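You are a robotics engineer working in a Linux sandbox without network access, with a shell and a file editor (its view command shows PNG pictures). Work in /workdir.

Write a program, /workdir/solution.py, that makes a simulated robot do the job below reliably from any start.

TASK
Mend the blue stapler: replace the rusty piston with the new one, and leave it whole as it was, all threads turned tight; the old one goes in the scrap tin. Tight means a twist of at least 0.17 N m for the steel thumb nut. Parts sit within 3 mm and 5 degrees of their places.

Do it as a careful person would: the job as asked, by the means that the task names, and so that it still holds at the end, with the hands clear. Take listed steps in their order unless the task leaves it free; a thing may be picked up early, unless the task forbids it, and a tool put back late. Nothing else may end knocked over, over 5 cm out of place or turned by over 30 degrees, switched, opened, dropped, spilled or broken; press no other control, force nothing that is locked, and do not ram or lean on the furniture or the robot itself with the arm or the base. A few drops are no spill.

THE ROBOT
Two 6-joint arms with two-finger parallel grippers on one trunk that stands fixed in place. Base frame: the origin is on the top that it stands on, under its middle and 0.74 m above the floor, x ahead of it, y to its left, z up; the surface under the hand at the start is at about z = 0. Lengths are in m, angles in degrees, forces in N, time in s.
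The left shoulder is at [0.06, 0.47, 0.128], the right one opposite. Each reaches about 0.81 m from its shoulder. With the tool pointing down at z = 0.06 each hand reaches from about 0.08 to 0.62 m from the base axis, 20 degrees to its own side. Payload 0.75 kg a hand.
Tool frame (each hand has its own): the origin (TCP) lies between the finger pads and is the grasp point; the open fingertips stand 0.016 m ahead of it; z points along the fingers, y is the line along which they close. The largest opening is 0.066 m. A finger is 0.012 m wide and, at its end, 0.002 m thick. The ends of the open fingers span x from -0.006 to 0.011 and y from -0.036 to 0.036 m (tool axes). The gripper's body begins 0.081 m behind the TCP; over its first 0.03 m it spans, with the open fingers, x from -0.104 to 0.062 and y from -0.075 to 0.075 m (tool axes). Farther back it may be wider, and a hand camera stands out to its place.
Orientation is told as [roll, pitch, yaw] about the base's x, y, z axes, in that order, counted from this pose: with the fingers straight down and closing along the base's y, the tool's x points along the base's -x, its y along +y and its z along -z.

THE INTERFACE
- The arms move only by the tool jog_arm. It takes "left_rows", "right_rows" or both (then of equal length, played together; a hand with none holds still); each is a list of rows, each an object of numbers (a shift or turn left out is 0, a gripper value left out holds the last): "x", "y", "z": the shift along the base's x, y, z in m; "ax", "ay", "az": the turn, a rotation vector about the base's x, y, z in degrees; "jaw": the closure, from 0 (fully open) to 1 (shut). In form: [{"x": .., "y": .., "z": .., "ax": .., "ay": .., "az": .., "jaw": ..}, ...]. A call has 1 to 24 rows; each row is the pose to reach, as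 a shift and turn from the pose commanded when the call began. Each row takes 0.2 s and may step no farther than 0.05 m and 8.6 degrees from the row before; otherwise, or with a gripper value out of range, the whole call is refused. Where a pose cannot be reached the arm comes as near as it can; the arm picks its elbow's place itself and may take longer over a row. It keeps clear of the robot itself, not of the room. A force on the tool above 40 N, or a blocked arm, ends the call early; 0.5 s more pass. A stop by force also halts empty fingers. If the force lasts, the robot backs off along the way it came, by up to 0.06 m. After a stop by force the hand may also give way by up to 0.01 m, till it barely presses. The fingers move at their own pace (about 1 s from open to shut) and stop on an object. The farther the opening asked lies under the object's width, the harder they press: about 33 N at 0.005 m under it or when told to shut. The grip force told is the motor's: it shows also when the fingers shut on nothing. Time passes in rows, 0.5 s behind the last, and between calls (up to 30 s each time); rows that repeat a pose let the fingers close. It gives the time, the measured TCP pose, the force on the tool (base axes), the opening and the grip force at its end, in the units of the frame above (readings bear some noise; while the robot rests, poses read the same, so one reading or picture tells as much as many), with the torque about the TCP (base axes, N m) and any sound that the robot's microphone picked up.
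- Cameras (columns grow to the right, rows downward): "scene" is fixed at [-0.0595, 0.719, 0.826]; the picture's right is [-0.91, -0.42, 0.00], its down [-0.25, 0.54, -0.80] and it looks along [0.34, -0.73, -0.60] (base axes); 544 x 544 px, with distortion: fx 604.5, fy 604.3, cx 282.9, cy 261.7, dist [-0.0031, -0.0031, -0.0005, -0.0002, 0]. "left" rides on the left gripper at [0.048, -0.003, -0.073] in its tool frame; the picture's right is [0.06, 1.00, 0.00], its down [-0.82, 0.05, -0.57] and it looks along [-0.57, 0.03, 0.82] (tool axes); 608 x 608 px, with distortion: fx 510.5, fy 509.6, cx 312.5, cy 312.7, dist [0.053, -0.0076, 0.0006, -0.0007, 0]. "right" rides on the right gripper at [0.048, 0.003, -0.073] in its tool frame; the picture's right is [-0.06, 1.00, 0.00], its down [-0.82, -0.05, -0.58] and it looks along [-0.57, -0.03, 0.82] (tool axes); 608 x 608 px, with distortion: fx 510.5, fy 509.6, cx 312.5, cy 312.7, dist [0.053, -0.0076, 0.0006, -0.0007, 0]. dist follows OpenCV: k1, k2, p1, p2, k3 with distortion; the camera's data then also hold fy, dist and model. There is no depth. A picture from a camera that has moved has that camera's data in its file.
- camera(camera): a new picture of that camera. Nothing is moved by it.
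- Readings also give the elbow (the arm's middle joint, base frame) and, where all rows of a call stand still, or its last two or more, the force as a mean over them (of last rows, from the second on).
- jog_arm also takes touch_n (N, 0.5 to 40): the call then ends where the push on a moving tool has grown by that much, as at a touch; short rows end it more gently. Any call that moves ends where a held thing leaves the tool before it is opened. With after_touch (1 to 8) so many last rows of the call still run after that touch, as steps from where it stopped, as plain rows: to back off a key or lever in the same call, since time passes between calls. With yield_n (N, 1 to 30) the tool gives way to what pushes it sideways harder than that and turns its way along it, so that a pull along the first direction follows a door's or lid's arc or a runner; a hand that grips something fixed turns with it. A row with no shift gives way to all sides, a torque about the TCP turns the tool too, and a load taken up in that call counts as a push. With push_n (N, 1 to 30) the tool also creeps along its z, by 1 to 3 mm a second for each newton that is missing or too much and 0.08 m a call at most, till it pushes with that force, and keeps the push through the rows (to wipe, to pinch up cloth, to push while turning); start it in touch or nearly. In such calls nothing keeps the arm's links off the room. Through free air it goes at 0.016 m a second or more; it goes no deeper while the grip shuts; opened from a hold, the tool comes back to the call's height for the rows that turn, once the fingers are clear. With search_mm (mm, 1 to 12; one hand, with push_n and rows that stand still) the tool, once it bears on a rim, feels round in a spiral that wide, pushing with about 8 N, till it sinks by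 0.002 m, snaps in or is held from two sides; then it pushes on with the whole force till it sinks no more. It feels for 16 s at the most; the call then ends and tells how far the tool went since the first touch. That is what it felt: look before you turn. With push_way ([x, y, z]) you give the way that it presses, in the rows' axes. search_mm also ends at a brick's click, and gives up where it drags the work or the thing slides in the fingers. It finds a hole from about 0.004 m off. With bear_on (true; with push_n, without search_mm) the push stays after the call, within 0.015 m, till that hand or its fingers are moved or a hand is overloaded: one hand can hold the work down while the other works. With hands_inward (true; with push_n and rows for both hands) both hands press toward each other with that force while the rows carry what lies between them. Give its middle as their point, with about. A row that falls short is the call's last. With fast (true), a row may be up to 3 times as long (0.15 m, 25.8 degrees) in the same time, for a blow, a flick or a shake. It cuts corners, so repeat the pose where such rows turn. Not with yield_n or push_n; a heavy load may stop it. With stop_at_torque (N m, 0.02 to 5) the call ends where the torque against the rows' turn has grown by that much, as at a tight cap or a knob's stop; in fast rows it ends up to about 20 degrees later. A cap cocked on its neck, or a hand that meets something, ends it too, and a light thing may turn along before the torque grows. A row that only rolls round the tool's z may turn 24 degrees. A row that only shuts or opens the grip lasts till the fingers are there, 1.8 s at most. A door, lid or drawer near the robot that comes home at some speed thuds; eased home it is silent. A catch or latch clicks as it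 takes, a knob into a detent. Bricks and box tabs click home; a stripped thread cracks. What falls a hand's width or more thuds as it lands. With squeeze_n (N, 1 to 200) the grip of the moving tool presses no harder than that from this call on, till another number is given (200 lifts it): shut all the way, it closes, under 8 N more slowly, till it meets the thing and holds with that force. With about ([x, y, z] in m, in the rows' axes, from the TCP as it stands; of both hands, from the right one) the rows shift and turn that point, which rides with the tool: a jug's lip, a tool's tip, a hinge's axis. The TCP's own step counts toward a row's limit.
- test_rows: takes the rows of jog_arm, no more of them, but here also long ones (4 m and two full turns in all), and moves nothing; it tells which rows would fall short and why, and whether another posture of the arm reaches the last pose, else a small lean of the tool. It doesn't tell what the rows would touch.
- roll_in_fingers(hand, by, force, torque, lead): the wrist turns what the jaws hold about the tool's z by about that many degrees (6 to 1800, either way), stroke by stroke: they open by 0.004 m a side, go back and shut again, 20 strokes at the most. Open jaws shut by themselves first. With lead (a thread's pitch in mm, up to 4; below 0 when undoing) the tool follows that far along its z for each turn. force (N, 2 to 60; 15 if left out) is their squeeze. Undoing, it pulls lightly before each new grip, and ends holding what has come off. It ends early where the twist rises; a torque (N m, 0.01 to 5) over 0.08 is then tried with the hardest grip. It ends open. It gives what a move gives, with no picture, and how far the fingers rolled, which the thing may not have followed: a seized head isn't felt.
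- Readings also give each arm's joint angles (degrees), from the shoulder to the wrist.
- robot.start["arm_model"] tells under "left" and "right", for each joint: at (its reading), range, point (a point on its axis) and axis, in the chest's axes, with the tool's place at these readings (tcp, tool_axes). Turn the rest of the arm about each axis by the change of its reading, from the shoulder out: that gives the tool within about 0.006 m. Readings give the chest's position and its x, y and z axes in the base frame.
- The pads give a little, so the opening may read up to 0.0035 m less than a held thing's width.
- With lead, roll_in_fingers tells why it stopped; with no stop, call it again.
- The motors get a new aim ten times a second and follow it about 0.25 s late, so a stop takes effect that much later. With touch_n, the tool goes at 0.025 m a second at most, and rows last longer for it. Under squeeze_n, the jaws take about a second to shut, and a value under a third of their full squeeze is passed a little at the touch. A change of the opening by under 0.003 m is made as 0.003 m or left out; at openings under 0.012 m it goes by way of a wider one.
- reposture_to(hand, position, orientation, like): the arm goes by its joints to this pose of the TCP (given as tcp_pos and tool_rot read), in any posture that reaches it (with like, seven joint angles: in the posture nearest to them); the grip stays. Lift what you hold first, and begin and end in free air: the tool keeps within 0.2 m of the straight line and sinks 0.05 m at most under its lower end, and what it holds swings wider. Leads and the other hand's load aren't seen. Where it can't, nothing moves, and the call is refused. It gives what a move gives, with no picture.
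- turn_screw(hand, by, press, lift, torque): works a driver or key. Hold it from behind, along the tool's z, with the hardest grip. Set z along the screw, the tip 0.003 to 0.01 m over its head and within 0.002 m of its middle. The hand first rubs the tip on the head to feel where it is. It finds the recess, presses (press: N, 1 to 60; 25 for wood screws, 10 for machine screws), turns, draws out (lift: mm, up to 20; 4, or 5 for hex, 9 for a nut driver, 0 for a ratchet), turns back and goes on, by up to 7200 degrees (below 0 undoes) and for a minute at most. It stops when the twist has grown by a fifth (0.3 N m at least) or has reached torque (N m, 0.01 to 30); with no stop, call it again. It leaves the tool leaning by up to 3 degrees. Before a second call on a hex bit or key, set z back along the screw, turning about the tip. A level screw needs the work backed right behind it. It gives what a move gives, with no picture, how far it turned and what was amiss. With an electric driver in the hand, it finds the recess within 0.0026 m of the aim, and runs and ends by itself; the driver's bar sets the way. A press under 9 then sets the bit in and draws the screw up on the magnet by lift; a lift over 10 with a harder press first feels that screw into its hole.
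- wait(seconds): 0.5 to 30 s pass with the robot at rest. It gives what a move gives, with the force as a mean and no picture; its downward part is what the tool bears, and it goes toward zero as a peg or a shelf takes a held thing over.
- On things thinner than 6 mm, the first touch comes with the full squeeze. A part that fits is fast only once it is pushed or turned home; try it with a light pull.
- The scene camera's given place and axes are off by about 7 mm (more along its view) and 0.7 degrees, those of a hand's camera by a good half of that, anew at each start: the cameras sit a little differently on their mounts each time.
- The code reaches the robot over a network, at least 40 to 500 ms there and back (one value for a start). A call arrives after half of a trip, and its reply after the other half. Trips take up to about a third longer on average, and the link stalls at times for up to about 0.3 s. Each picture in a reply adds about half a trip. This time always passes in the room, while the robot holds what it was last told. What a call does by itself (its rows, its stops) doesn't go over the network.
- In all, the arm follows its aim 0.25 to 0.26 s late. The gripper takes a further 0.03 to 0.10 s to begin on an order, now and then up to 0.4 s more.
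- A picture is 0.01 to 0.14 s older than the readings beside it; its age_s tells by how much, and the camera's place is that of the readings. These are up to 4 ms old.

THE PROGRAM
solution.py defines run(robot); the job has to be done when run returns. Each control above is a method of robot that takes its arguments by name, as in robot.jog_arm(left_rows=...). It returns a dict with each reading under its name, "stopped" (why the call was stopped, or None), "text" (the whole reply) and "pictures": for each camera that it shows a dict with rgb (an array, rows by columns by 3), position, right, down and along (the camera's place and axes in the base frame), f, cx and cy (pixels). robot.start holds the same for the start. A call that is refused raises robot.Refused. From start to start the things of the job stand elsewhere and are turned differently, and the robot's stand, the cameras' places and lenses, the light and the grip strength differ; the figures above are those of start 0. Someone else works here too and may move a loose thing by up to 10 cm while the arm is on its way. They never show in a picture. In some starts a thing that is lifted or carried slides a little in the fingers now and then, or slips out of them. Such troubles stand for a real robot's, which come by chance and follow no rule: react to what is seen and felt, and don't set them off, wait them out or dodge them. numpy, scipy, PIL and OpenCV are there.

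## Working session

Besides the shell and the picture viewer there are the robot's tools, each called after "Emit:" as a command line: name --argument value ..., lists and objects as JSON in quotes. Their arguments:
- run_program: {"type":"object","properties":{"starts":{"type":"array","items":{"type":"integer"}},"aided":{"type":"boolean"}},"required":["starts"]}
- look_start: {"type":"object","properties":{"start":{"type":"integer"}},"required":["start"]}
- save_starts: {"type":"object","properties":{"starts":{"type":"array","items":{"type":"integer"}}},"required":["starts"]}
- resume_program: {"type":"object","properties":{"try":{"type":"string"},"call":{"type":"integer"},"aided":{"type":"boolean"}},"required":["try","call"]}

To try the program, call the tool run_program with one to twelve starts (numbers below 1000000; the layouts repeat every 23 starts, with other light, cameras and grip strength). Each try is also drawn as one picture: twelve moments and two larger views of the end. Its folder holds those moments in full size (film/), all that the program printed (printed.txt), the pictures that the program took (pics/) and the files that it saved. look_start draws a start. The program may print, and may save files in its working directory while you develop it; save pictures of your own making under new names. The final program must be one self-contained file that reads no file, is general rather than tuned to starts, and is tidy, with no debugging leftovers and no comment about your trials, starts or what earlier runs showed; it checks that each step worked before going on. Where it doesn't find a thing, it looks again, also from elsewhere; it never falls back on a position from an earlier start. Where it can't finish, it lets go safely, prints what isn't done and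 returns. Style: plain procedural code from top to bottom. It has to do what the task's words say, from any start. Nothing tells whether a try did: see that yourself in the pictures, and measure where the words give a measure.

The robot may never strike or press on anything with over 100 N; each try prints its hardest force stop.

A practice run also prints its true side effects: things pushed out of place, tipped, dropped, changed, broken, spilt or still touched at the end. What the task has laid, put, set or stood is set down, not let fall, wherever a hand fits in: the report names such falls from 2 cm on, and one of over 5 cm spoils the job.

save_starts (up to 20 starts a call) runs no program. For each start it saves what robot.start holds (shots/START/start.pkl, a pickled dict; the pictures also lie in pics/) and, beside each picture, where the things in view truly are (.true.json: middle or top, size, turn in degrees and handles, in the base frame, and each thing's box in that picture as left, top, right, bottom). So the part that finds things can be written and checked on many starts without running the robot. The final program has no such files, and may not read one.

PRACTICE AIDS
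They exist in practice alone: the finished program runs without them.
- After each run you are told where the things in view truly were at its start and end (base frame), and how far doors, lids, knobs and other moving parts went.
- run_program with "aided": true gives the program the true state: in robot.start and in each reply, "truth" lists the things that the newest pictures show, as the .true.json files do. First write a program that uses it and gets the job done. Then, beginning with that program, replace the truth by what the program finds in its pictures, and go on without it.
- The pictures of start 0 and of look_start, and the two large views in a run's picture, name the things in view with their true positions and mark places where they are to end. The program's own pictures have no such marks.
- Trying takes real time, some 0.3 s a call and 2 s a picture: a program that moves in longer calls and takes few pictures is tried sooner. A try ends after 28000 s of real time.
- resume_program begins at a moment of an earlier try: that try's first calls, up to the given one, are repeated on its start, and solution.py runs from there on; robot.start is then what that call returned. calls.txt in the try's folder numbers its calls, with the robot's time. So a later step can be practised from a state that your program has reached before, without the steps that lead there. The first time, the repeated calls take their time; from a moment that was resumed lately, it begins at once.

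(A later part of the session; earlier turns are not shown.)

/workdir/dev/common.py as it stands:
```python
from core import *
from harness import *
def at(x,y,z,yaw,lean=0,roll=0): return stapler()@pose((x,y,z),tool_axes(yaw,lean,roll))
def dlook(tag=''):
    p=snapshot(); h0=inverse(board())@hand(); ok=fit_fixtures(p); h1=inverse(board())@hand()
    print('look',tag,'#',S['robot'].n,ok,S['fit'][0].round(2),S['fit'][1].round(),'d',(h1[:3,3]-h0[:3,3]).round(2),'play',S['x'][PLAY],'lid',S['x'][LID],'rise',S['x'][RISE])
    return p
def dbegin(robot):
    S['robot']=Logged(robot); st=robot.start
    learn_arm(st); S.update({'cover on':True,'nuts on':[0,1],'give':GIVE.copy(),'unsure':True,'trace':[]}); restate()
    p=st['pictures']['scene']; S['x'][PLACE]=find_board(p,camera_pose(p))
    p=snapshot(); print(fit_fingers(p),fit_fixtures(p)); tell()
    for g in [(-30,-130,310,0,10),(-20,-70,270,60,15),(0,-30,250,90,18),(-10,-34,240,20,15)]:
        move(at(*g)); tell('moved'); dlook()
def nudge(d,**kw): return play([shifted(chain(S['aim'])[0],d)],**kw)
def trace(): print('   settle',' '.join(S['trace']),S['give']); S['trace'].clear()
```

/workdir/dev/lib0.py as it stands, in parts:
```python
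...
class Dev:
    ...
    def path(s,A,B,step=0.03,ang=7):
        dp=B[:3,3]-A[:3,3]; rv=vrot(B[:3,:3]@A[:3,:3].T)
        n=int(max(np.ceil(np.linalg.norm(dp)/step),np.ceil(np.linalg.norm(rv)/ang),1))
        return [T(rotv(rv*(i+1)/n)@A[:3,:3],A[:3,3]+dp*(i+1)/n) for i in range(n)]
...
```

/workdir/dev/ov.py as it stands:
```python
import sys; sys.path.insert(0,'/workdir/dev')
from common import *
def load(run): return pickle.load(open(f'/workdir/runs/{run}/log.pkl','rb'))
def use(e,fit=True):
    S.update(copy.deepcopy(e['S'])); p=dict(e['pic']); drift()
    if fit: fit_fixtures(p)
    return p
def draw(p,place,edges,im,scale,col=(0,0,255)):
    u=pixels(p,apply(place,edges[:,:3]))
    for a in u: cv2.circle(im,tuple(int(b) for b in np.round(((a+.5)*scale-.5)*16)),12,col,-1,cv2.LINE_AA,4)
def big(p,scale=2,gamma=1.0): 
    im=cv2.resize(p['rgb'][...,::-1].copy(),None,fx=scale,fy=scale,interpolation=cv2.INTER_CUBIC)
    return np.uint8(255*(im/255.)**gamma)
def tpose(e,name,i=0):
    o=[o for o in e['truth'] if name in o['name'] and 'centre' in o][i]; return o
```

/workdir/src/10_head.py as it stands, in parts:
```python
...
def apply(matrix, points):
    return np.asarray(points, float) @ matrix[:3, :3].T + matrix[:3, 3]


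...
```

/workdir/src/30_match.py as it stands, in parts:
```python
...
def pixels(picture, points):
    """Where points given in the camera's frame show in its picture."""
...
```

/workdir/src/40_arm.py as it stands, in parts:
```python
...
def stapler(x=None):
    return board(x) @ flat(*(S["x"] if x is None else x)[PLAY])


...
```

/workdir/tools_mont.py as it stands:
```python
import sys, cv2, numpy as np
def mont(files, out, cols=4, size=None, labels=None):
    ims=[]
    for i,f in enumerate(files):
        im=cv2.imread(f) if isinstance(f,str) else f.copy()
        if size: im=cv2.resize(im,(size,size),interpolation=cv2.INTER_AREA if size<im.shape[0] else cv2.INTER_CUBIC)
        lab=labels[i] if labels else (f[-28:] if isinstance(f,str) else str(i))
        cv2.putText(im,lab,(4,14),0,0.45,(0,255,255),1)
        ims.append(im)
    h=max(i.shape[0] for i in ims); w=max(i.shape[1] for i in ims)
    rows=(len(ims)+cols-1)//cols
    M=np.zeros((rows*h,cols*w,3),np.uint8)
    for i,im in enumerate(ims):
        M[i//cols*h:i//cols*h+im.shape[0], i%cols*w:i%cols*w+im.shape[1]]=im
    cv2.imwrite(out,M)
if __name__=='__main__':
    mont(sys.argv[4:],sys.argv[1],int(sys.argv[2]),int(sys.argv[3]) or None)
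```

Emit:
resume_program --try "019_start0" --call 241 --aided true

```text
start 0: the program ran to its end; ended at 467 s after 122 calls; force stops 0; side effects: as piston is still touched; picture: runs/020_start0/film.png
truly, at the start (base frame, m): new piston middle [0.36, -0.289, 0.062], turned -90.0 degrees; stapler head cover middle [0.32, -0.03, 0.169], turned -90.0 degrees; steel thumb nut middle [0.32, 0.004, 0.188], turned -90.0 degrees; steel thumb nut middle [0.32, -0.064, 0.188], turned -90.0 degrees; scrap tin top [0.225, -0.315, 0.016], turned -90.0 degrees; scrap tin middle [0.225, -0.315, 0.025], turned -90.0 degrees; seat foam middle [0.48, 0.6, 0.032]; clamped air stapler middle [0.32, -0.099, 0.103], turned -90.0 degrees; bare seat pad middle [0.48, 0.6, 0.008], turned -94.0 degrees; service board middle [0.3, -0.08, 0.031], turned -90.0 degrees; pliers middle [0.571, 0.305, 0.008], turned -2.0 degrees
truly, at the end (base frame, m): new piston middle [0.319, -0.028, 0.209], turned -90.0 degrees; head valve middle [0.2, -0.203, 0.022], turned -90.0 degrees; stapler head cover middle [0.2, -0.01, 0.024], turned -90.0 degrees; steel thumb nut middle [0.201, -0.098, 0.019], turned 104.0 degrees; steel thumb nut middle [0.2, -0.149, 0.019], turned 80.0 degrees; rusty piston middle [0.226, -0.303, 0.034], turned 54.0 degrees; scrap tin top [0.225, -0.315, 0.016], turned -90.0 degrees; clamped air stapler middle [0.319, -0.099, 0.103], turned -90.0 degrees; service board middle [0.3, -0.08, 0.031], turned -90.0 degrees; stapler leaflet middle [0.581, -0.11, 0.133], turned -95.0 degrees; seat foam middle [0.48, 0.6, 0.032]; tape measure middle [0.524, 0.194, 0.033], turned -96.0 degrees; scrap tin middle [0.225, -0.315, 0.025], turned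 -90.0 degrees; bare seat pad middle [0.48, 0.6, 0.008], turned -94.0 degrees; pliers middle [0.571, 0.305, 0.008], turned -2.0 degrees
4.0 108 [0.031, 0.031, 0.084]
look  # 331 True [1.   0.98] [60. 89.] d [0.15 0.07 0.07] play [-1.32 -0.32  0.34] lid [-0.01  0.26  0.06] rise [6.07 5.76]
    T rusty piston [0.226, -0.303, 0.034] 54.0 108 [0.031, 0.031, 0.084]
look  # 334 True [1.   0.96] [ 37. 101.] d [-0.11  0.25 -0.03] play [-1.32 -0.32  0.34] lid [-0.01  0.26  0.06] rise [6.07 5.76]
    T rusty piston [0.226, -0.303, 0.034] 54.0 108 [0.031, 0.031, 0.084]
look  # 337 True [1.   0.92] [ 65. 109.] d [0.05 0.32 0.01] play [-1.32 -0.32  0.34] lid [-0.01  0.26  0.06] rise [6.07 5.76]
    T rusty piston [0.226, -0.303, 0.034] 54.0 108 [0.031, 0.031, 0.084]
look  # 341 True [0.95 0.6 ] [156.  10.] d [-0.06  0.41 -0.2 ] play [-1.32 -0.32  0.35] lid [-0.01  0.26  0.06] rise [6.07 5.76]
    T new piston [0.36, -0.289, 0.062] -90.0 0 [0.031, 0.031, 0.084]
look  # 344 True [0.86 0.27] [104.  11.] d [-0.21  0.27 -0.32] play [-1.32 -0.31  0.35] lid [-0.01  0.26  0.06] rise [6.07 5.76]
    T new piston [0.36, -0.289, 0.062] -90.0 0 [0.031, 0.031, 0.084]
lean 0.0
look  # 347 True [0.94 0.84] [103.  43.] d [ 0.11  0.42 -0.14] play [-1.32 -0.29  0.35] lid [-0.01  0.26  0.06] rise [6.07 5.76]
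    T new piston [0.36, -0.289, 0.062] -90.0 0 [0.031, 0.031, 0.084]
   settle 0.3/-6.0/1.1 0.3/-5.7/1.1 0.2/-3.0/0.5 0.4/0.1/0.2 [-0.07 -1.04 -0.43  0.04  0.01 -0.2 ]
look  # 353 True [0.92 0.76] [82. 35.] d [ 0.17  0.04 -0.19] play [-1.32 -0.29  0.36] lid [-0.01  0.26  0.06] rise [6.07 5.76]
at #353 t453 p [  39.7 -257.5  106.4] tilt [-0.  -0.1] yaw 89.9 w 25.2 g 0.1 F [-2.0, -0.6, -0.7] M [0.05, -0.04, -0.03] lead [-0.15 -0.12 -0.42  0.17 -0.13 -0.24] q [ 30.8   3.2 110.2   0.8  67.2 -61.8]
shut #354 t455 p [  39.9 -257.5  106.4] tilt [-0.1  0.2] yaw 90.0 w 10.4 g 33.3 F [0.8, 0.3, 0.3] M [0.03, 0.06, 0.01] lead [ 0.11 -0.45 -0.43 -0.3   0.06  0.22] q [ 30.6   3.2 110.2   1.1  67.1 -62.2]
up #355 t458 p [  40.  -258.   161.3] tilt [-0.1  0.1] yaw 90.0 w 10.4 g 33.2 F [0.5, 0.4, -2.7] M [0.05, -0.11, 0.05] lead [-0.06 -1.98 -0.76  0.16  0.13 -0.19] q [ 30.6  -0.  103.1   0.9  77.4 -62.1]
look  # 357 True [0.98 0.92] [62. 37.] d [-0.06 -0.03  0.01] play [-1.32 -0.28  0.36] lid [-0.01  0.26  0.06] rise [6.07 5.76]
    T new piston [0.36, -0.29, 0.118] -90.0 0 [0.031, 0.031, 0.084]
CHECKPOINT newheld 357
look  # 362 True [0.99 0.99] [70. 78.] d [0.03 0.12 0.38] play [-1.32 -0.28  0.36] lid [-0.01  0.26  0.06] rise [6.07 5.76]
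    T new piston [0.319, -0.028, 0.209] -90.0 4 [0.031, 0.031, 0.084]
CHECKPOINT newover 363
```

```bash
cd /workdir; sed -E 's/ lid .*//' runs/020_start0/printed.txt | cut -c1-200 | head -110; ls runs/020_start0/pics/*.png | wc -l; python3 tools_mont.py tmp/m.png 4 460 $(ls runs/020_start0/pics/*_right.png | head -16);  python3 tools_mont.py tmp/m2.png 4 460 $(ls runs/020_start0/pics/*_right.png | tail -n +17)
```

```text
lean 0.0
look  # 244 True [1.   0.97 0.96] [ 76. 130.  85.] d [0.08 0.38 0.18] play [-1.41 -0.48  0.31]
    T head valve [0.319, -0.03, 0.16] -90.0 0 [0.038, 0.038, 0.019]
   settle 0.3/2.5/0.4 1.0/2.5/0.2 0.5/1.8/0.2 0.2/1.5/0.2 0.1/1.3/0.2 1.3/-0.2/0.2 0.7/-0.1/0.1 [-0.03 -1.42 -0.24 -0.03 -0.08  0.02]
look  # 253 True [1.   0.95 0.84] [ 64. 136. 103.] d [-0.22  0.25  0.18] play [-1.41 -0.44  0.31]
at #253 t338 p [ -0.5   1.2 176.4] tilt [-0.1  0.1] yaw 90.1 w 48.9 g 0.0 F [0.4, -0.1, -0.1] M [-0.05, 0.07, -0.03] lead [-0.1  -1.44 -0.11 -0.2  -0.29 -0.06] q [ 59.2  32.7  52.2   0.7  95.6 -33.6]
shut #254 t340 p [ -0.1   1.8 176.7] tilt [0.  0.3] yaw 90.1 w 37.2 g 17.7 F [2.1, 1.5, 5.3] M [-0.06, 0.14, -0.01] lead [-0.02 -0.8  -0.22 -0.06  0.1   0.03] q [ 59.2  32.7  52.2   0.8  95.4 -33.6]
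up #255 t342 p [ -0.3   1.2 208.9] tilt [0.2 0.4] yaw 90.1 w 37.2 g 17.5 F [-4.2, -6.5, -3.3] M [0.11, -0.05, 0.0] lead [-0.05 -0.06 -1.22  0.07  0.54  0.07] q [ 59.2  33.9  43.9   0.7 102.3 -33.6]
look  # 257 True [1.   0.94] [67. 87.] d [ 0.07 -0.05 -0.12] play [-1.4  -0.42  0.3 ]
    T head valve [0.319, -0.031, 0.192] -90.0 0 [0.038, 0.038, 0.019]
    T rusty piston [0.318, -0.031, 0.132] -90.0 0 [0.031, 0.031, 0.084]
look  # 263 True [1.   0.92] [18. 11.] d [-0.29  0.16 -0.29] play [-1.38 -0.43  0.3 ]
    T head valve [0.2, -0.202, 0.04] -90.0 2 [0.038, 0.038, 0.019]
down #264 t352 p [-120.2 -170.7   38. ] tilt [0.2 0.9] yaw 89.9 w 37.2 g 18.0 F [-1.7, 0.3, 8.0] M [-0.17, 0.13, 0.03] lead [-0.19  0.31  0.12 -0.23 -0.41  0.24] q [ 61.7   1.2 128.1   0.9  50.4 -30.9
   left -0.6639512729768313
look  # 268 True [1.   0.76] [52. 38.] d [0.25 0.02 0.09] play [-1.39 -0.39  0.29]
    T head valve [0.2, -0.203, 0.022] -90.0 0 [0.038, 0.038, 0.019]
look  # 271 True [1.   0.55] [88. 25.] d [-0.6   0.02  0.01] play [-1.32 -0.36  0.33]
CHECKPOINT valveoff 272
look  # 275 True [1. 1.] [82. 97.] d [0.34 0.06 0.14] play [-1.32 -0.33  0.33]
    T rusty piston [0.318, -0.031, 0.132] -90.0 0 [0.031, 0.031, 0.084]
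look  # 278 True [1.   0.95] [ 46. 117.] d [-0.19  0.17 -0.09] play [-1.32 -0.35  0.34]
    T rusty piston [0.318, -0.031, 0.132] -90.0 0 [0.031, 0.031, 0.084]
lean 3.0
look  # 281 True [1.   0.96] [ 66. 117.] d [0.15 0.13 0.04] play [-1.33 -0.34  0.34]
    T rusty piston [0.318, -0.031, 0.132] -90.0 0 [0.031, 0.031, 0.084]
   settle 1.0/3.7/0.4 0.4/3.5/0.4 0.4/2.5/0.4 0.5/1.4/0.1 0.8/0.7/0.2 [-0.03 -1.81 -0.41 -0.01  0.03 -0.08]
look  # 288 True [1.  0.9] [ 43. 106.] d [-0.09  0.17 -0.31] play [-1.33 -0.33  0.34]
at #288 t381 p [ -0.1   1.5 176. ] tilt [0.1 3.2] yaw 90.0 w 23.9 g 0.0 F [0.4, 1.7, -0.5] M [-0.04, -0.05, -0.01] lead [-0.1  -2.31 -0.65  0.1   0.14 -0.24] q [ 58.6  30.2  56.5   2.2  91.1 -34.1]
shut #289 t382 p [  0.3   2.1 176.7] tilt [0.3 3.4] yaw 90.0 w 10.4 g 33.1 F [1.9, 1.4, 1.6] M [-0.07, 0.09, 0.02] lead [-0.05 -1.16 -0.37  0.04  0.21 -0.09] q [ 58.6  30.1  56.5   2.2  90.9 -34. ]
up #290 t384 p [ -0.1   1.3 215.6] tilt [0.6 3.9] yaw 90.1 w 10.4 g 33.0 F [-4.0, -7.4, -3.7] M [0.09, -0.07, 0.0] lead [-0.04 -0.14 -1.21  0.03  0.59  0.15] q [ 58.7  30.7  48.    2.1  98.2 -33.9]
look  # 292 True [0.97 0.92] [64. 97.] d [-0.12 -0.01  0.44] play [-1.34 -0.33  0.33]
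    T rusty piston [0.319, -0.03, 0.172] -90.0 1 [0.031, 0.031, 0.084]
up #293 t388 p [ -0.6   0.3 262.9] tilt [0.8 4. ] yaw 90.2 w 10.4 g 32.2 F [-5.0, -6.8, -5.0] M [0.1, -0.03, -0.03] lead [-0.02 -1.13  0.77  0.07 -0.84  0.14] q [ 58.7  36.3  28.8   2.2 111.6 -33.6]
look  # 295 True [0.99 0.98] [70. 71.] d [0.07 0.   0.19] play [-1.34 -0.34  0.33]
    T rusty piston [0.319, -0.031, 0.219] -90.0 1 [0.031, 0.031, 0.084]
CHECKPOINT oldout 296
look  # 299 True [0.98 0.94] [62. 96.] d [ 0.05 -0.24  0.06] play [-1.34 -0.34  0.33]
    T rusty piston [0.24, -0.033, 0.224] -90.0 1 [0.031, 0.031, 0.084]
look  # 302 True [0.97 0.  ] [73.  0.] d [ 0.51 -0.06  0.14] play [-1.34 -0.34  0.33]
    T rusty piston [0.226, -0.33, 0.132] -90.0 32 [0.031, 0.031, 0.084]
overtin #302 t397 p [ -95.  -274.2  168.5] tilt [  0.4 -27.5] yaw 89.4 w 10.4 g 32.9 F [1.7, 3.6, -0.4] M [-0.07, 0.05, -0.02] lead [-0.02 -1.65 -0.35 -0.34  0.43 -0.19] q [ 57.4  -7.2 114.9 -14.9  97
touch #303 t400 p [ -94.3 -272.6   89.7] tilt [  0.9 -26.8] yaw 89.4 w 10.4 g 33.0 F [0.0, 1.6, 5.9] M [-0.14, 0.12, -0.05] lead [-0.11  0.02  0.13 -0.04 -0.2   0.25] q [ 57.5  -1.  124.1 -15.   81.2 
look  # 305 False [1. 0.] [9. 0.] d [0. 0. 0.] play [-1.34 -0.34  0.33]
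    T rusty piston [0.227, -0.327, 0.053] -91.0 31 [0.031, 0.031, 0.084]
soft #306 t402 p [ -94.2 -272.7   89.1] tilt [  0.8 -26.8] yaw 89.3 w 11.2 g 7.5 F [1.1, 1.3, 4.1] M [-0.1, 0.02, 0.02] lead [-0.04 -0.06  0.11 -0.05 -0.11  0.19] q [ 57.4  -0.9 124.2 -15.   81.1 -29.
a0 32.938264697988465
arc #307 t404 p [ -94.5 -263.7   79.8] tilt [  0.7 -26.8] yaw 89.2 w 11.2 g 6.2 F [-1.8, -3.5, -0.3] M [-0.07, 0.03, 0.0] lead [ 0.25  0.15 -0.77  0.   -0.08  0.24] q [ 58.2   1.4 123.4 -14.6  79.9 -2
    T rusty piston [0.227, -0.323, 0.047] -90.0 43 [0.031, 0.031, 0.084]
arc #310 t406 p [ -94.3 -254.6   70. ] tilt [  0.7 -26.8] yaw 89.3 w 11.2 g 6.1 F [-1.0, -3.1, -0.8] M [-0.13, 0.04, 0.0] lead [ 0.13 -0.   -0.61 -0.01 -0.17  0.23] q [ 59.1   3.9 122.5 -14.3  78.6 -2
    T rusty piston [0.227, -0.318, 0.042] -85.0 54 [0.031, 0.031, 0.084]
arc #313 t409 p [ -94.4 -249.    58.8] tilt [  0.7 -26.8] yaw 89.2 w 11.2 g 5.6 F [-1.9, -3.0, 0.5] M [-0.12, -0.01, -0.01] lead [ 0.22  0.14 -0.81 -0.04 -0.09  0.22] q [ 59.6   6.  122.3 -14.2  76.9 
    T rusty piston [0.226, -0.316, 0.036] -68.0 64 [0.031, 0.031, 0.084]
arc #316 t411 p [ -93.8 -244.4   50.6] tilt [  0.9 -26.5] yaw 89.2 w 11.2 g 5.7 F [-0.3, -2.1, 2.1] M [-0.14, 0.0, -0.01] lead [ 0.15  0.22 -0.69  0.    0.17  0.1 ] q [ 60.    7.4 122.2 -14.2  75.3 -2
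    T rusty piston [0.227, -0.313, 0.032] -54.0 71 [0.031, 0.031, 0.084]
    T rusty piston [0.226, -0.303, 0.034] 54.0 108 [0.031, 0.031, 0.084]
look  # 324 True [1. 1.] [27. 13.] d [ 0.29  0.13 -0.1 ] play [-1.32 -0.33  0.34]
    T rusty piston [0.226, -0.303, 0.034] 54.0 108 [0.031, 0.031, 0.084]
CHECKPOINT scrapped 324
look  # 328 True [1.   0.99] [73. 97.] d [-0.2  -0.1   0.08] play [-1.32 -0.32  0.34]
    T rusty piston [0.226, -0.303, 0.034] 54.0 108 [0.031, 0.031, 0.084]
look  # 331 True [1.   0.98] [60. 89.] d [0.15 0.07 0.07] play [-1.32 -0.32  0.34]
    T rusty piston [0.226, -0.303, 0.034] 54.0 108 [0.031, 0.031, 0.084]
look  # 334 True [1.   0.96] [ 37. 101.] d [-0.11  0.25 -0.03] play [-1.32 -0.32  0.34]
    T rusty piston [0.226, -0.303, 0.034] 54.0 108 [0.031, 0.031, 0.084]
look  # 337 True [1.   0.92] [ 65. 109.] d [0.05 0.32 0.01] play [-1.32 -0.32  0.34]
    T rusty piston [0.226, -0.303, 0.034] 54.0 108 [0.031, 0.031, 0.084]
look  # 341 True [0.95 0.6 ] [156.  10.] d [-0.06  0.41 -0.2 ] play [-1.32 -0.32  0.35]
    T new piston [0.36, -0.289, 0.062] -90.0 0 [0.031, 0.031, 0.084]
look  # 344 True [0.86 0.27] [104.  11.] d [-0.21  0.27 -0.32] play [-1.32 -0.31  0.35]
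    T new piston [0.36, -0.289, 0.062] -90.0 0 [0.031, 0.031, 0.084]
lean 0.0
look  # 347 True [0.94 0.84] [103.  43.] d [ 0.11  0.42 -0.14] play [-1.32 -0.29  0.35]
    T new piston [0.36, -0.289, 0.062] -90.0 0 [0.031, 0.031, 0.084]
   settle 0.3/-6.0/1.1 0.3/-5.7/1.1 0.2/-3.0/0.5 0.4/0.1/0.2 [-0.07 -1.04 -0.43  0.04  0.01 -0.2 ]
look  # 353 True [0.92 0.76] [82. 35.] d [ 0.17  0.04 -0.19] play [-1.32 -0.29  0.36]
at #353 t453 p [  39.7 -257.5  106.4] tilt [-0.  -0.1] yaw 89.9 w 25.2 g 0.1 F [-2.0, -0.6, -0.7] M [0.05, -0.04, -0.03] lead [-0.15 -0.12 -0.42  0.17 -0.13 -0.24] q [ 30.8   3.2 110.2   0.8  67.2 -61
shut #354 t455 p [  39.9 -257.5  106.4] tilt [-0.1  0.2] yaw 90.0 w 10.4 g 33.3 F [0.8, 0.3, 0.3] M [0.03, 0.06, 0.01] lead [ 0.11 -0.45 -0.43 -0.3   0.06  0.22] q [ 30.6   3.2 110.2   1.1  67.1 -62.2
up #355 t458 p [  40.  -258.   161.3] tilt [-0.1  0.1] yaw 90.0 w 10.4 g 33.2 F [0.5, 0.4, -2.7] M [0.05, -0.11, 0.05] lead [-0.06 -1.98 -0.76  0.16  0.13 -0.19] q [ 30.6  -0.  103.1   0.9  77.4 -62.1
look  # 357 True [0.98 0.92] [62. 37.] d [-0.06 -0.03  0.01] play [-1.32 -0.28  0.36]
    T new piston [0.36, -0.29, 0.118] -90.0 0 [0.031, 0.031, 0.084]
CHECKPOINT newheld 357
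look  # 362 True [0.99 0.99] [70. 78.] d [0.03 0.12 0.38] play [-1.32 -0.28  0.36]
    T new piston [0.319, -0.028, 0.209] -90.0 4 [0.031, 0.031, 0.084]
CHECKPOINT newover 363
35
```

View /workdir/tmp/m.png

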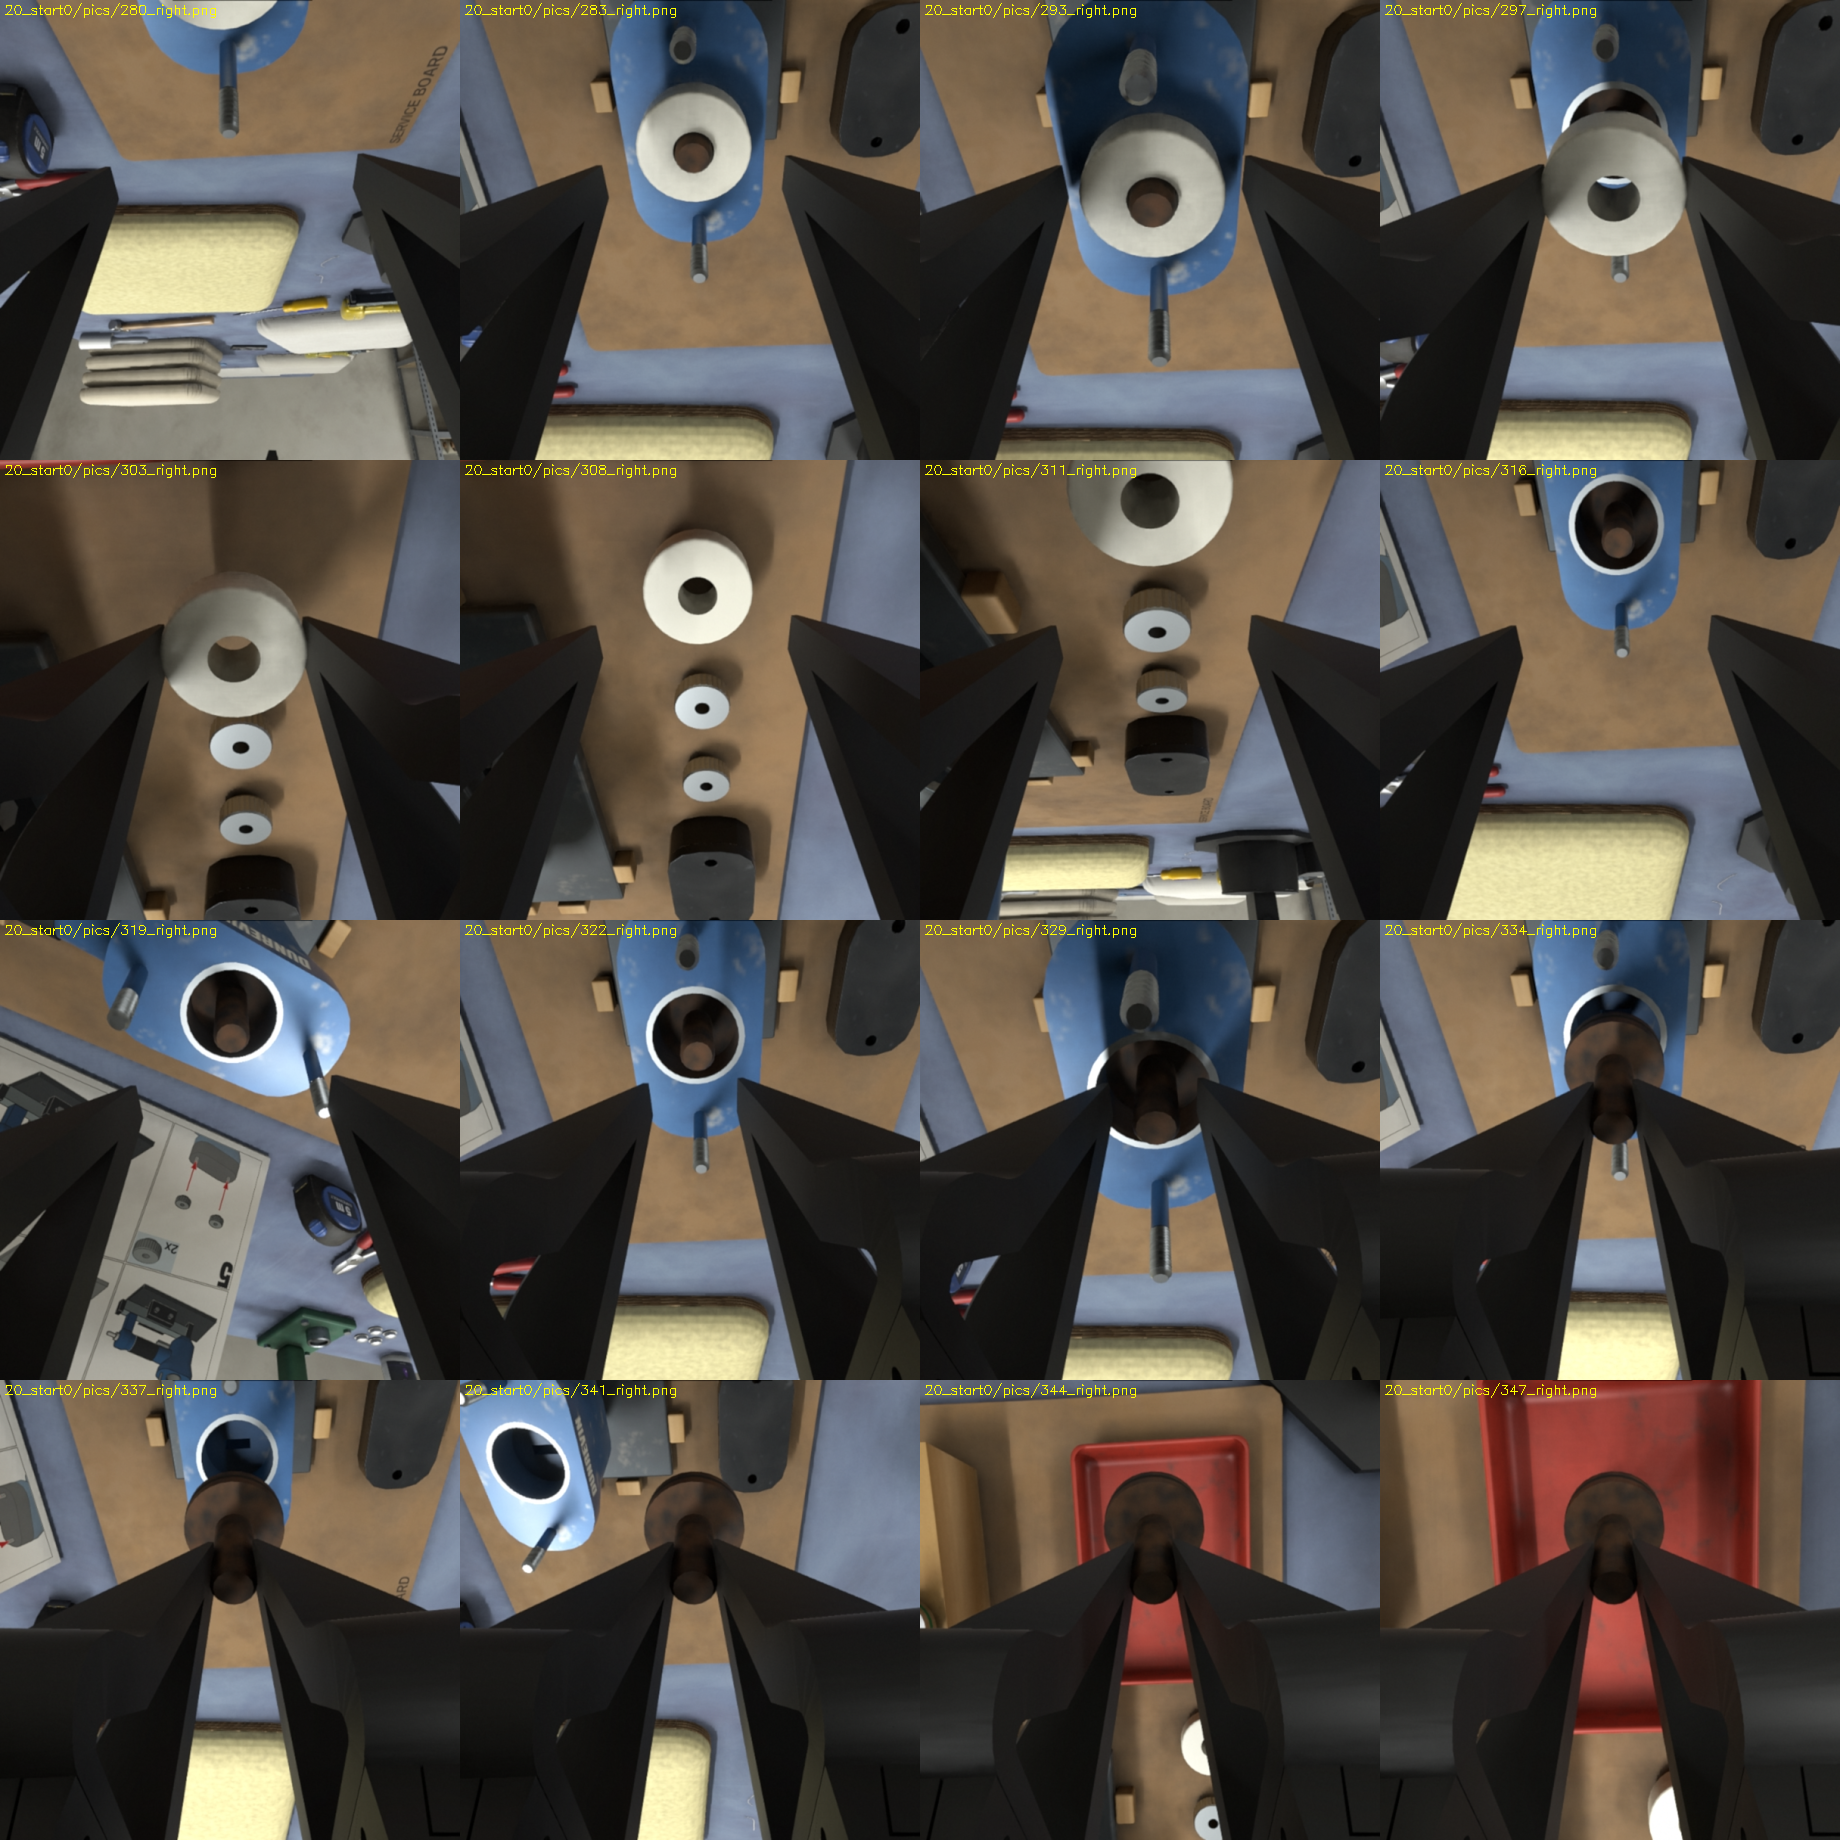

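View /workdir/tmp/m2.png

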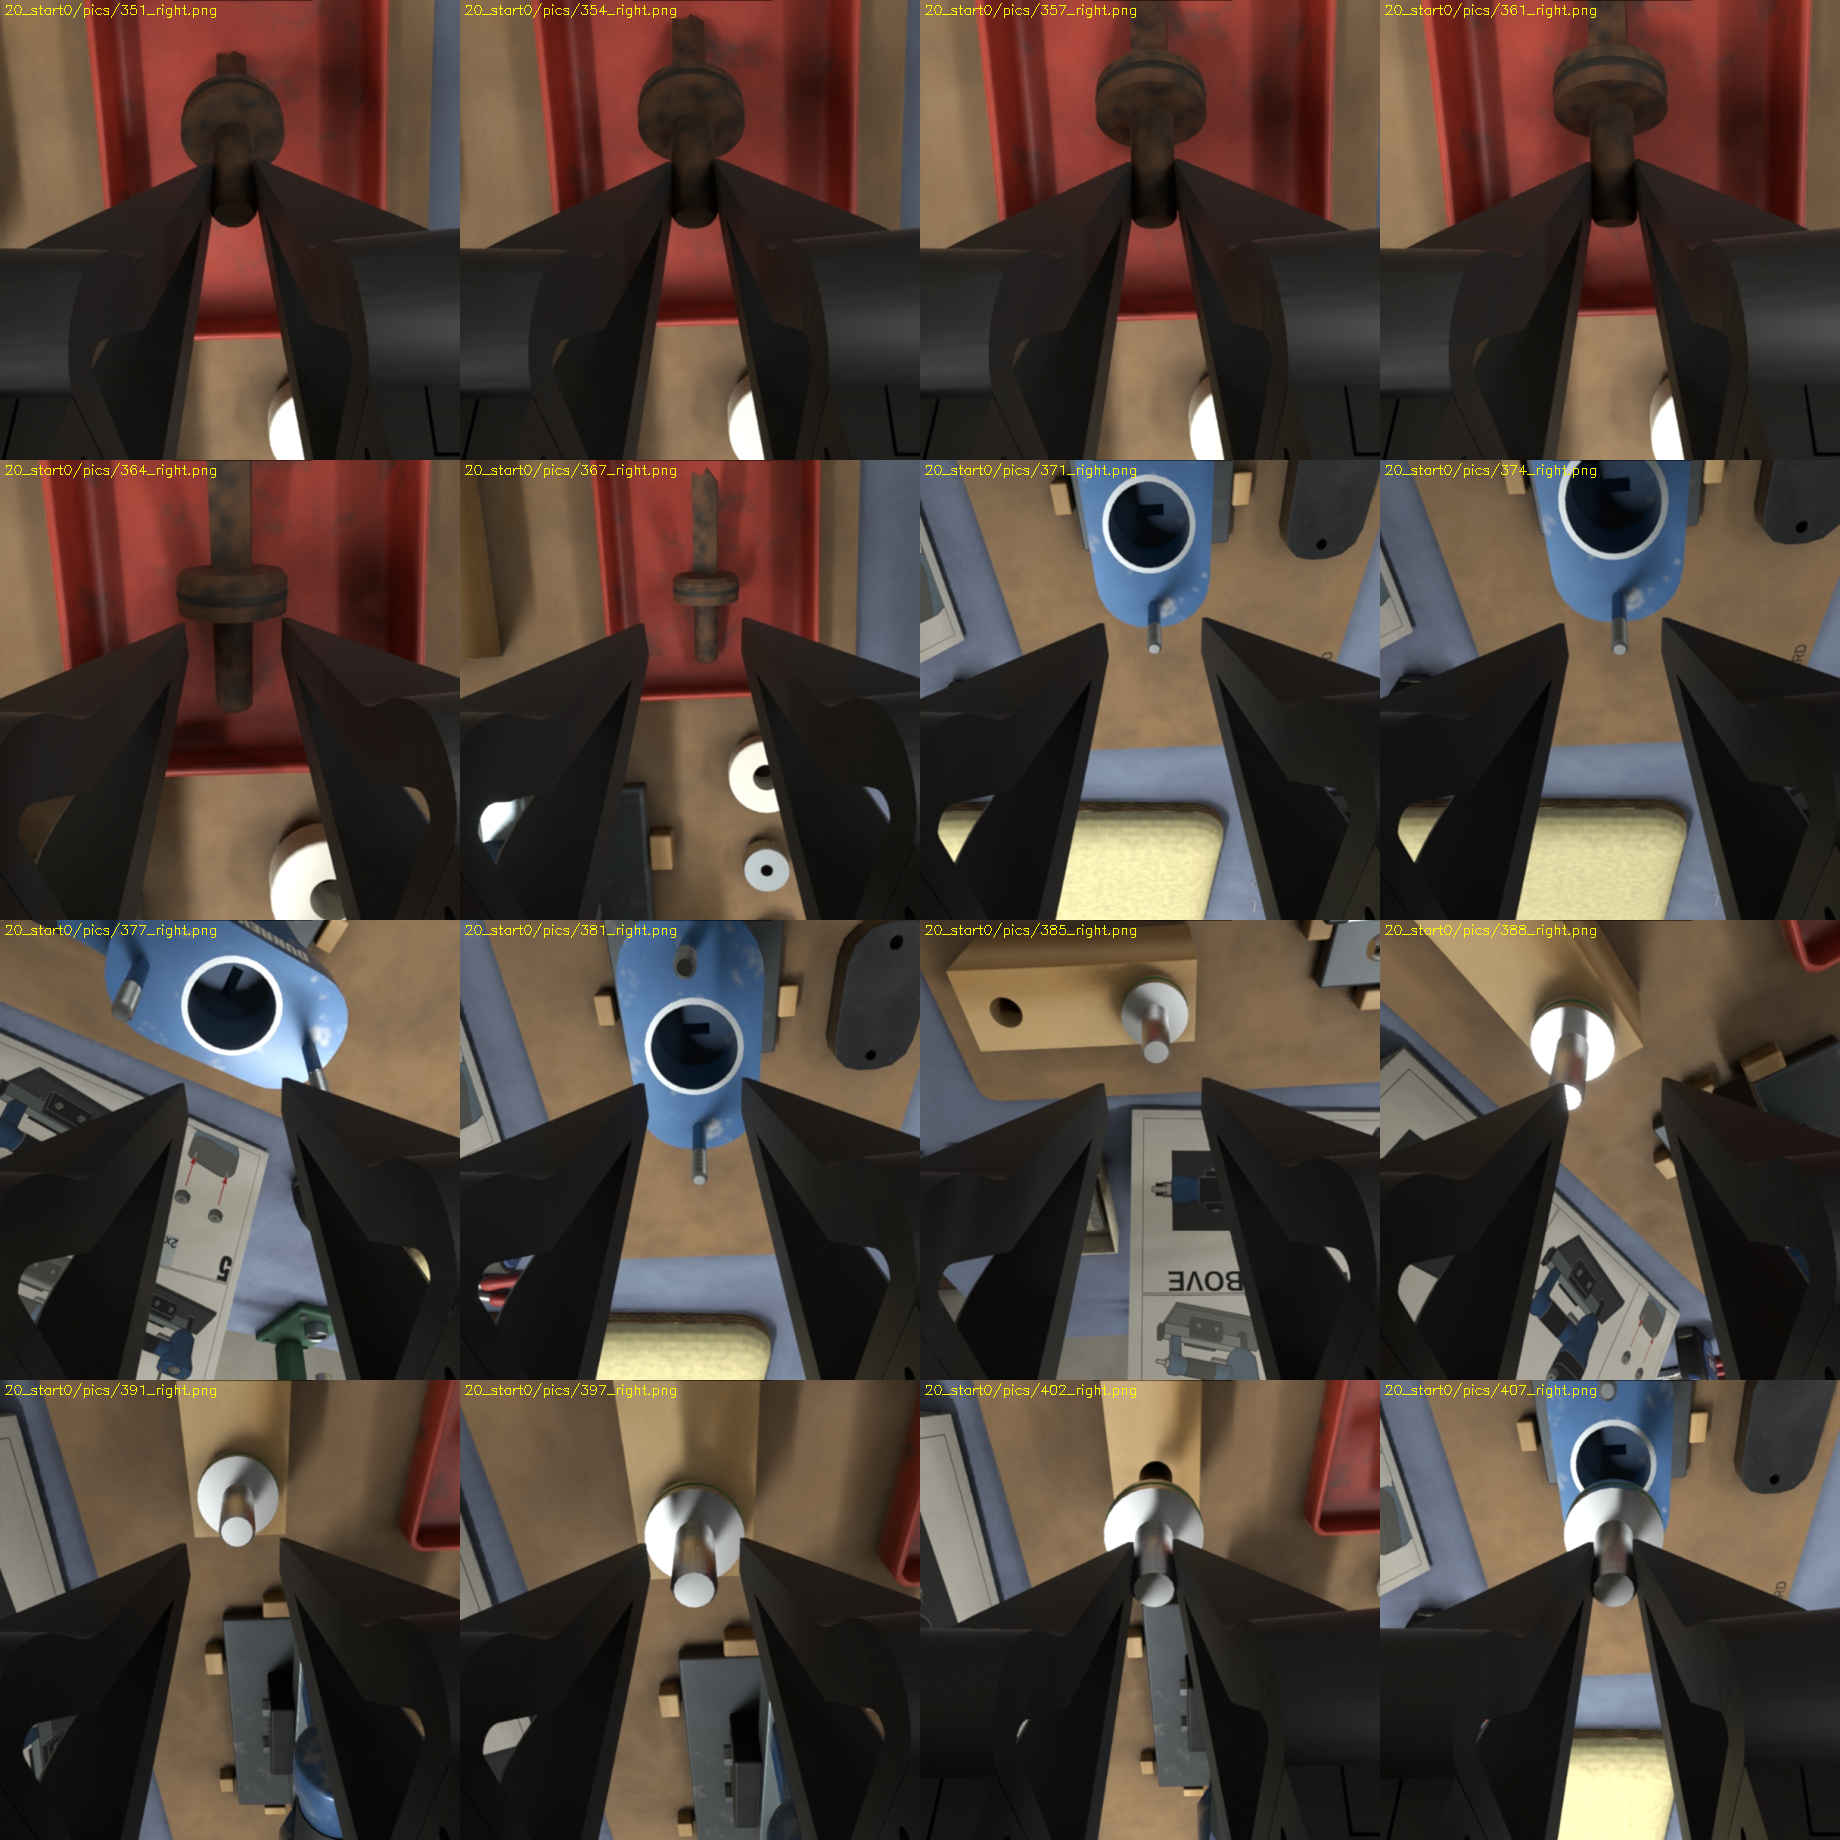

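```bash
cd /workdir; python3 - <<'E'
import json,glob
for n in range(23):
    seen={}
    for f in glob.glob(f'shots/{n}/pics/*.true.json'):
        for o in json.load(open(f))['things']:
            if 'centre' in o: seen.setdefault(o['name'],o)
    print(n,[(k[:6],seen[k]['centre'],seen[k].get('yaw')) for k in ('new piston','scrap tin','clamped air stapler','service board') if k in seen])
E
python3 - <<'E'
import sys; sys.path.insert(0,'/workdir/dev')
from ov import *
L=load('020_start0'); ims=[]
for e in L:
    if e['n'] in (328,331,334,337):
        p=use(e); V=eye()@stapler(); c=pixels(p,apply(V,(0,0,150))).astype(int); im=big(p,5,0.4)
        y0=max(c[1]*5-400,0); ims.append(im[y0:y0+800,c[0]*5-400:c[0]*5+400])
cv2.imwrite('tmp/a.png',np.vstack([np.hstack(ims[:2]),np.hstack(ims[2:])]))
E
```

```text
0 [('new pi', [0.36, -0.289, 0.062], -90.0), ('scrap ', [0.225, -0.315, 0.025], -90.0), ('clampe', [0.32, -0.099, 0.103], -90.0), ('servic', [0.3, -0.08, 0.031], -90.0)]
1 [('new pi', [0.36, -0.289, 0.062], -90.0), ('scrap ', [0.225, -0.315, 0.025], -90.0), ('clampe', [0.32, -0.099, 0.103], -90.0), ('servic', [0.3, -0.08, 0.031], -90.0)]
2 [('new pi', [0.36, -0.289, 0.062], -90.0), ('scrap ', [0.225, -0.315, 0.025], -90.0), ('clampe', [0.32, -0.099, 0.103], -90.0), ('servic', [0.3, -0.08, 0.031], -90.0)]
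3 [('new pi', [0.36, -0.289, 0.062], -90.0), ('scrap ', [0.225, -0.315, 0.025], -90.0), ('clampe', [0.32, -0.099, 0.103], -90.0), ('servic', [0.3, -0.08, 0.031], -90.0)]
4 [('new pi', [0.36, -0.289, 0.062], -90.0), ('scrap ', [0.225, -0.315, 0.025], -90.0), ('clampe', [0.32, -0.099, 0.103], -90.0), ('servic', [0.3, -0.08, 0.031], -90.0)]
5 [('new pi', [0.36, -0.289, 0.062], -90.0), ('scrap ', [0.225, -0.315, 0.025], -90.0), ('clampe', [0.32, -0.099, 0.103], -90.0), ('servic', [0.3, -0.08, 0.031], -90.0)]
6 [('new pi', [0.36, -0.289, 0.062], -90.0), ('scrap ', [0.225, -0.315, 0.025], -90.0), ('clampe', [0.32, -0.099, 0.103], -90.0), ('servic', [0.3, -0.08, 0.031], -90.0)]
7 [('new pi', [0.36, -0.289, 0.062], -90.0), ('scrap ', [0.225, -0.315, 0.025], -90.0), ('clampe', [0.32, -0.099, 0.103], -90.0), ('servic', [0.3, -0.08, 0.031], -90.0)]
8 [('new pi', [0.36, -0.289, 0.062], -90.0), ('scrap ', [0.225, -0.315, 0.025], -90.0), ('clampe', [0.32, -0.099, 0.103], -90.0), ('servic', [0.3, -0.08, 0.031], -90.0)]
9 [('new pi', [0.36, -0.289, 0.062], -90.0), ('scrap ', [0.225, -0.315, 0.025], -90.0), ('clampe', [0.32, -0.099, 0.103], -90.0), ('servic', [0.3, -0.08, 0.031], -90.0)]
10 [('new pi', [0.36, -0.289, 0.062], -90.0), ('scrap ', [0.225, -0.315, 0.025], -90.0), ('clampe', [0.32, -0.099, 0.103], -90.0), ('servic', [0.3, -0.08, 0.031], -90.0)]
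11 [('new pi', [0.36, -0.289, 0.062], -90.0), ('scrap ', [0.225, -0.315, 0.025], -90.0), ('clampe', [0.32, -0.099, 0.103], -90.0), ('servic', [0.3, -0.08, 0.031], -90.0)]
12 [('new pi', [0.36, -0.289, 0.062], -90.0), ('scrap ', [0.225, -0.315, 0.025], -90.0), ('clampe', [0.32, -0.099, 0.103], -90.0), ('servic', [0.3, -0.08, 0.031], -90.0)]
13 [('new pi', [0.41, -0.289, 0.062], -90.0), ('scrap ', [0.275, -0.315, 0.025], -90.0), ('clampe', [0.37, -0.099, 0.103], -90.0), ('servic', [0.35, -0.08, 0.031], -90.0)]
14 [('new pi', [0.36, -0.289, 0.062], -90.0), ('scrap ', [0.225, -0.315, 0.025], -90.0), ('clampe', [0.32, -0.099, 0.103], -90.0), ('servic', [0.3, -0.08, 0.031], -90.0)]
15 [('new pi', [0.36, -0.289, 0.062], -90.0), ('scrap ', [0.225, -0.315, 0.025], -90.0), ('clampe', [0.32, -0.099, 0.103], -90.0), ('servic', [0.3, -0.08, 0.031], -90.0)]
16 [('new pi', [0.36, -0.289, 0.062], -90.0), ('scrap ', [0.225, -0.315, 0.025], -90.0), ('clampe', [0.32, -0.099, 0.103], -90.0), ('servic', [0.3, -0.08, 0.031], -90.0)]
17 [('new pi', [0.41, -0.289, 0.062], -90.0), ('scrap ', [0.275, -0.315, 0.025], -90.0), ('clampe', [0.37, -0.099, 0.103], -90.0), ('servic', [0.35, -0.08, 0.031], -90.0)]
18 [('new pi', [0.36, -0.289, 0.062], -90.0), ('scrap ', [0.225, -0.315, 0.025], -90.0), ('clampe', [0.32, -0.099, 0.103], -90.0), ('servic', [0.3, -0.08, 0.031], -90.0)]
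19 [('new pi', [0.36, -0.289, 0.062], -90.0), ('scrap ', [0.225, -0.315, 0.025], -90.0), ('clampe', [0.32, -0.099, 0.103], -90.0), ('servic', [0.3, -0.08, 0.031], -90.0)]
20 [('new pi', [0.36, -0.289, 0.062], -90.0), ('scrap ', [0.225, -0.315, 0.025], -90.0), ('clampe', [0.32, -0.099, 0.103], -90.0), ('servic', [0.3, -0.08, 0.031], -90.0)]
21 [('new pi', [0.36, -0.289, 0.062], -90.0), ('scrap ', [0.225, -0.315, 0.025], -90.0), ('clampe', [0.32, -0.099, 0.103], -90.0), ('servic', [0.3, -0.08, 0.031], -90.0)]
22 [('new pi', [0.36, -0.289, 0.062], -90.0), ('scrap ', [0.225, -0.315, 0.025], -90.0), ('clampe', [0.32, -0.099, 0.103], -90.0), ('servic', [0.3, -0.08, 0.031], -90.0)]
```

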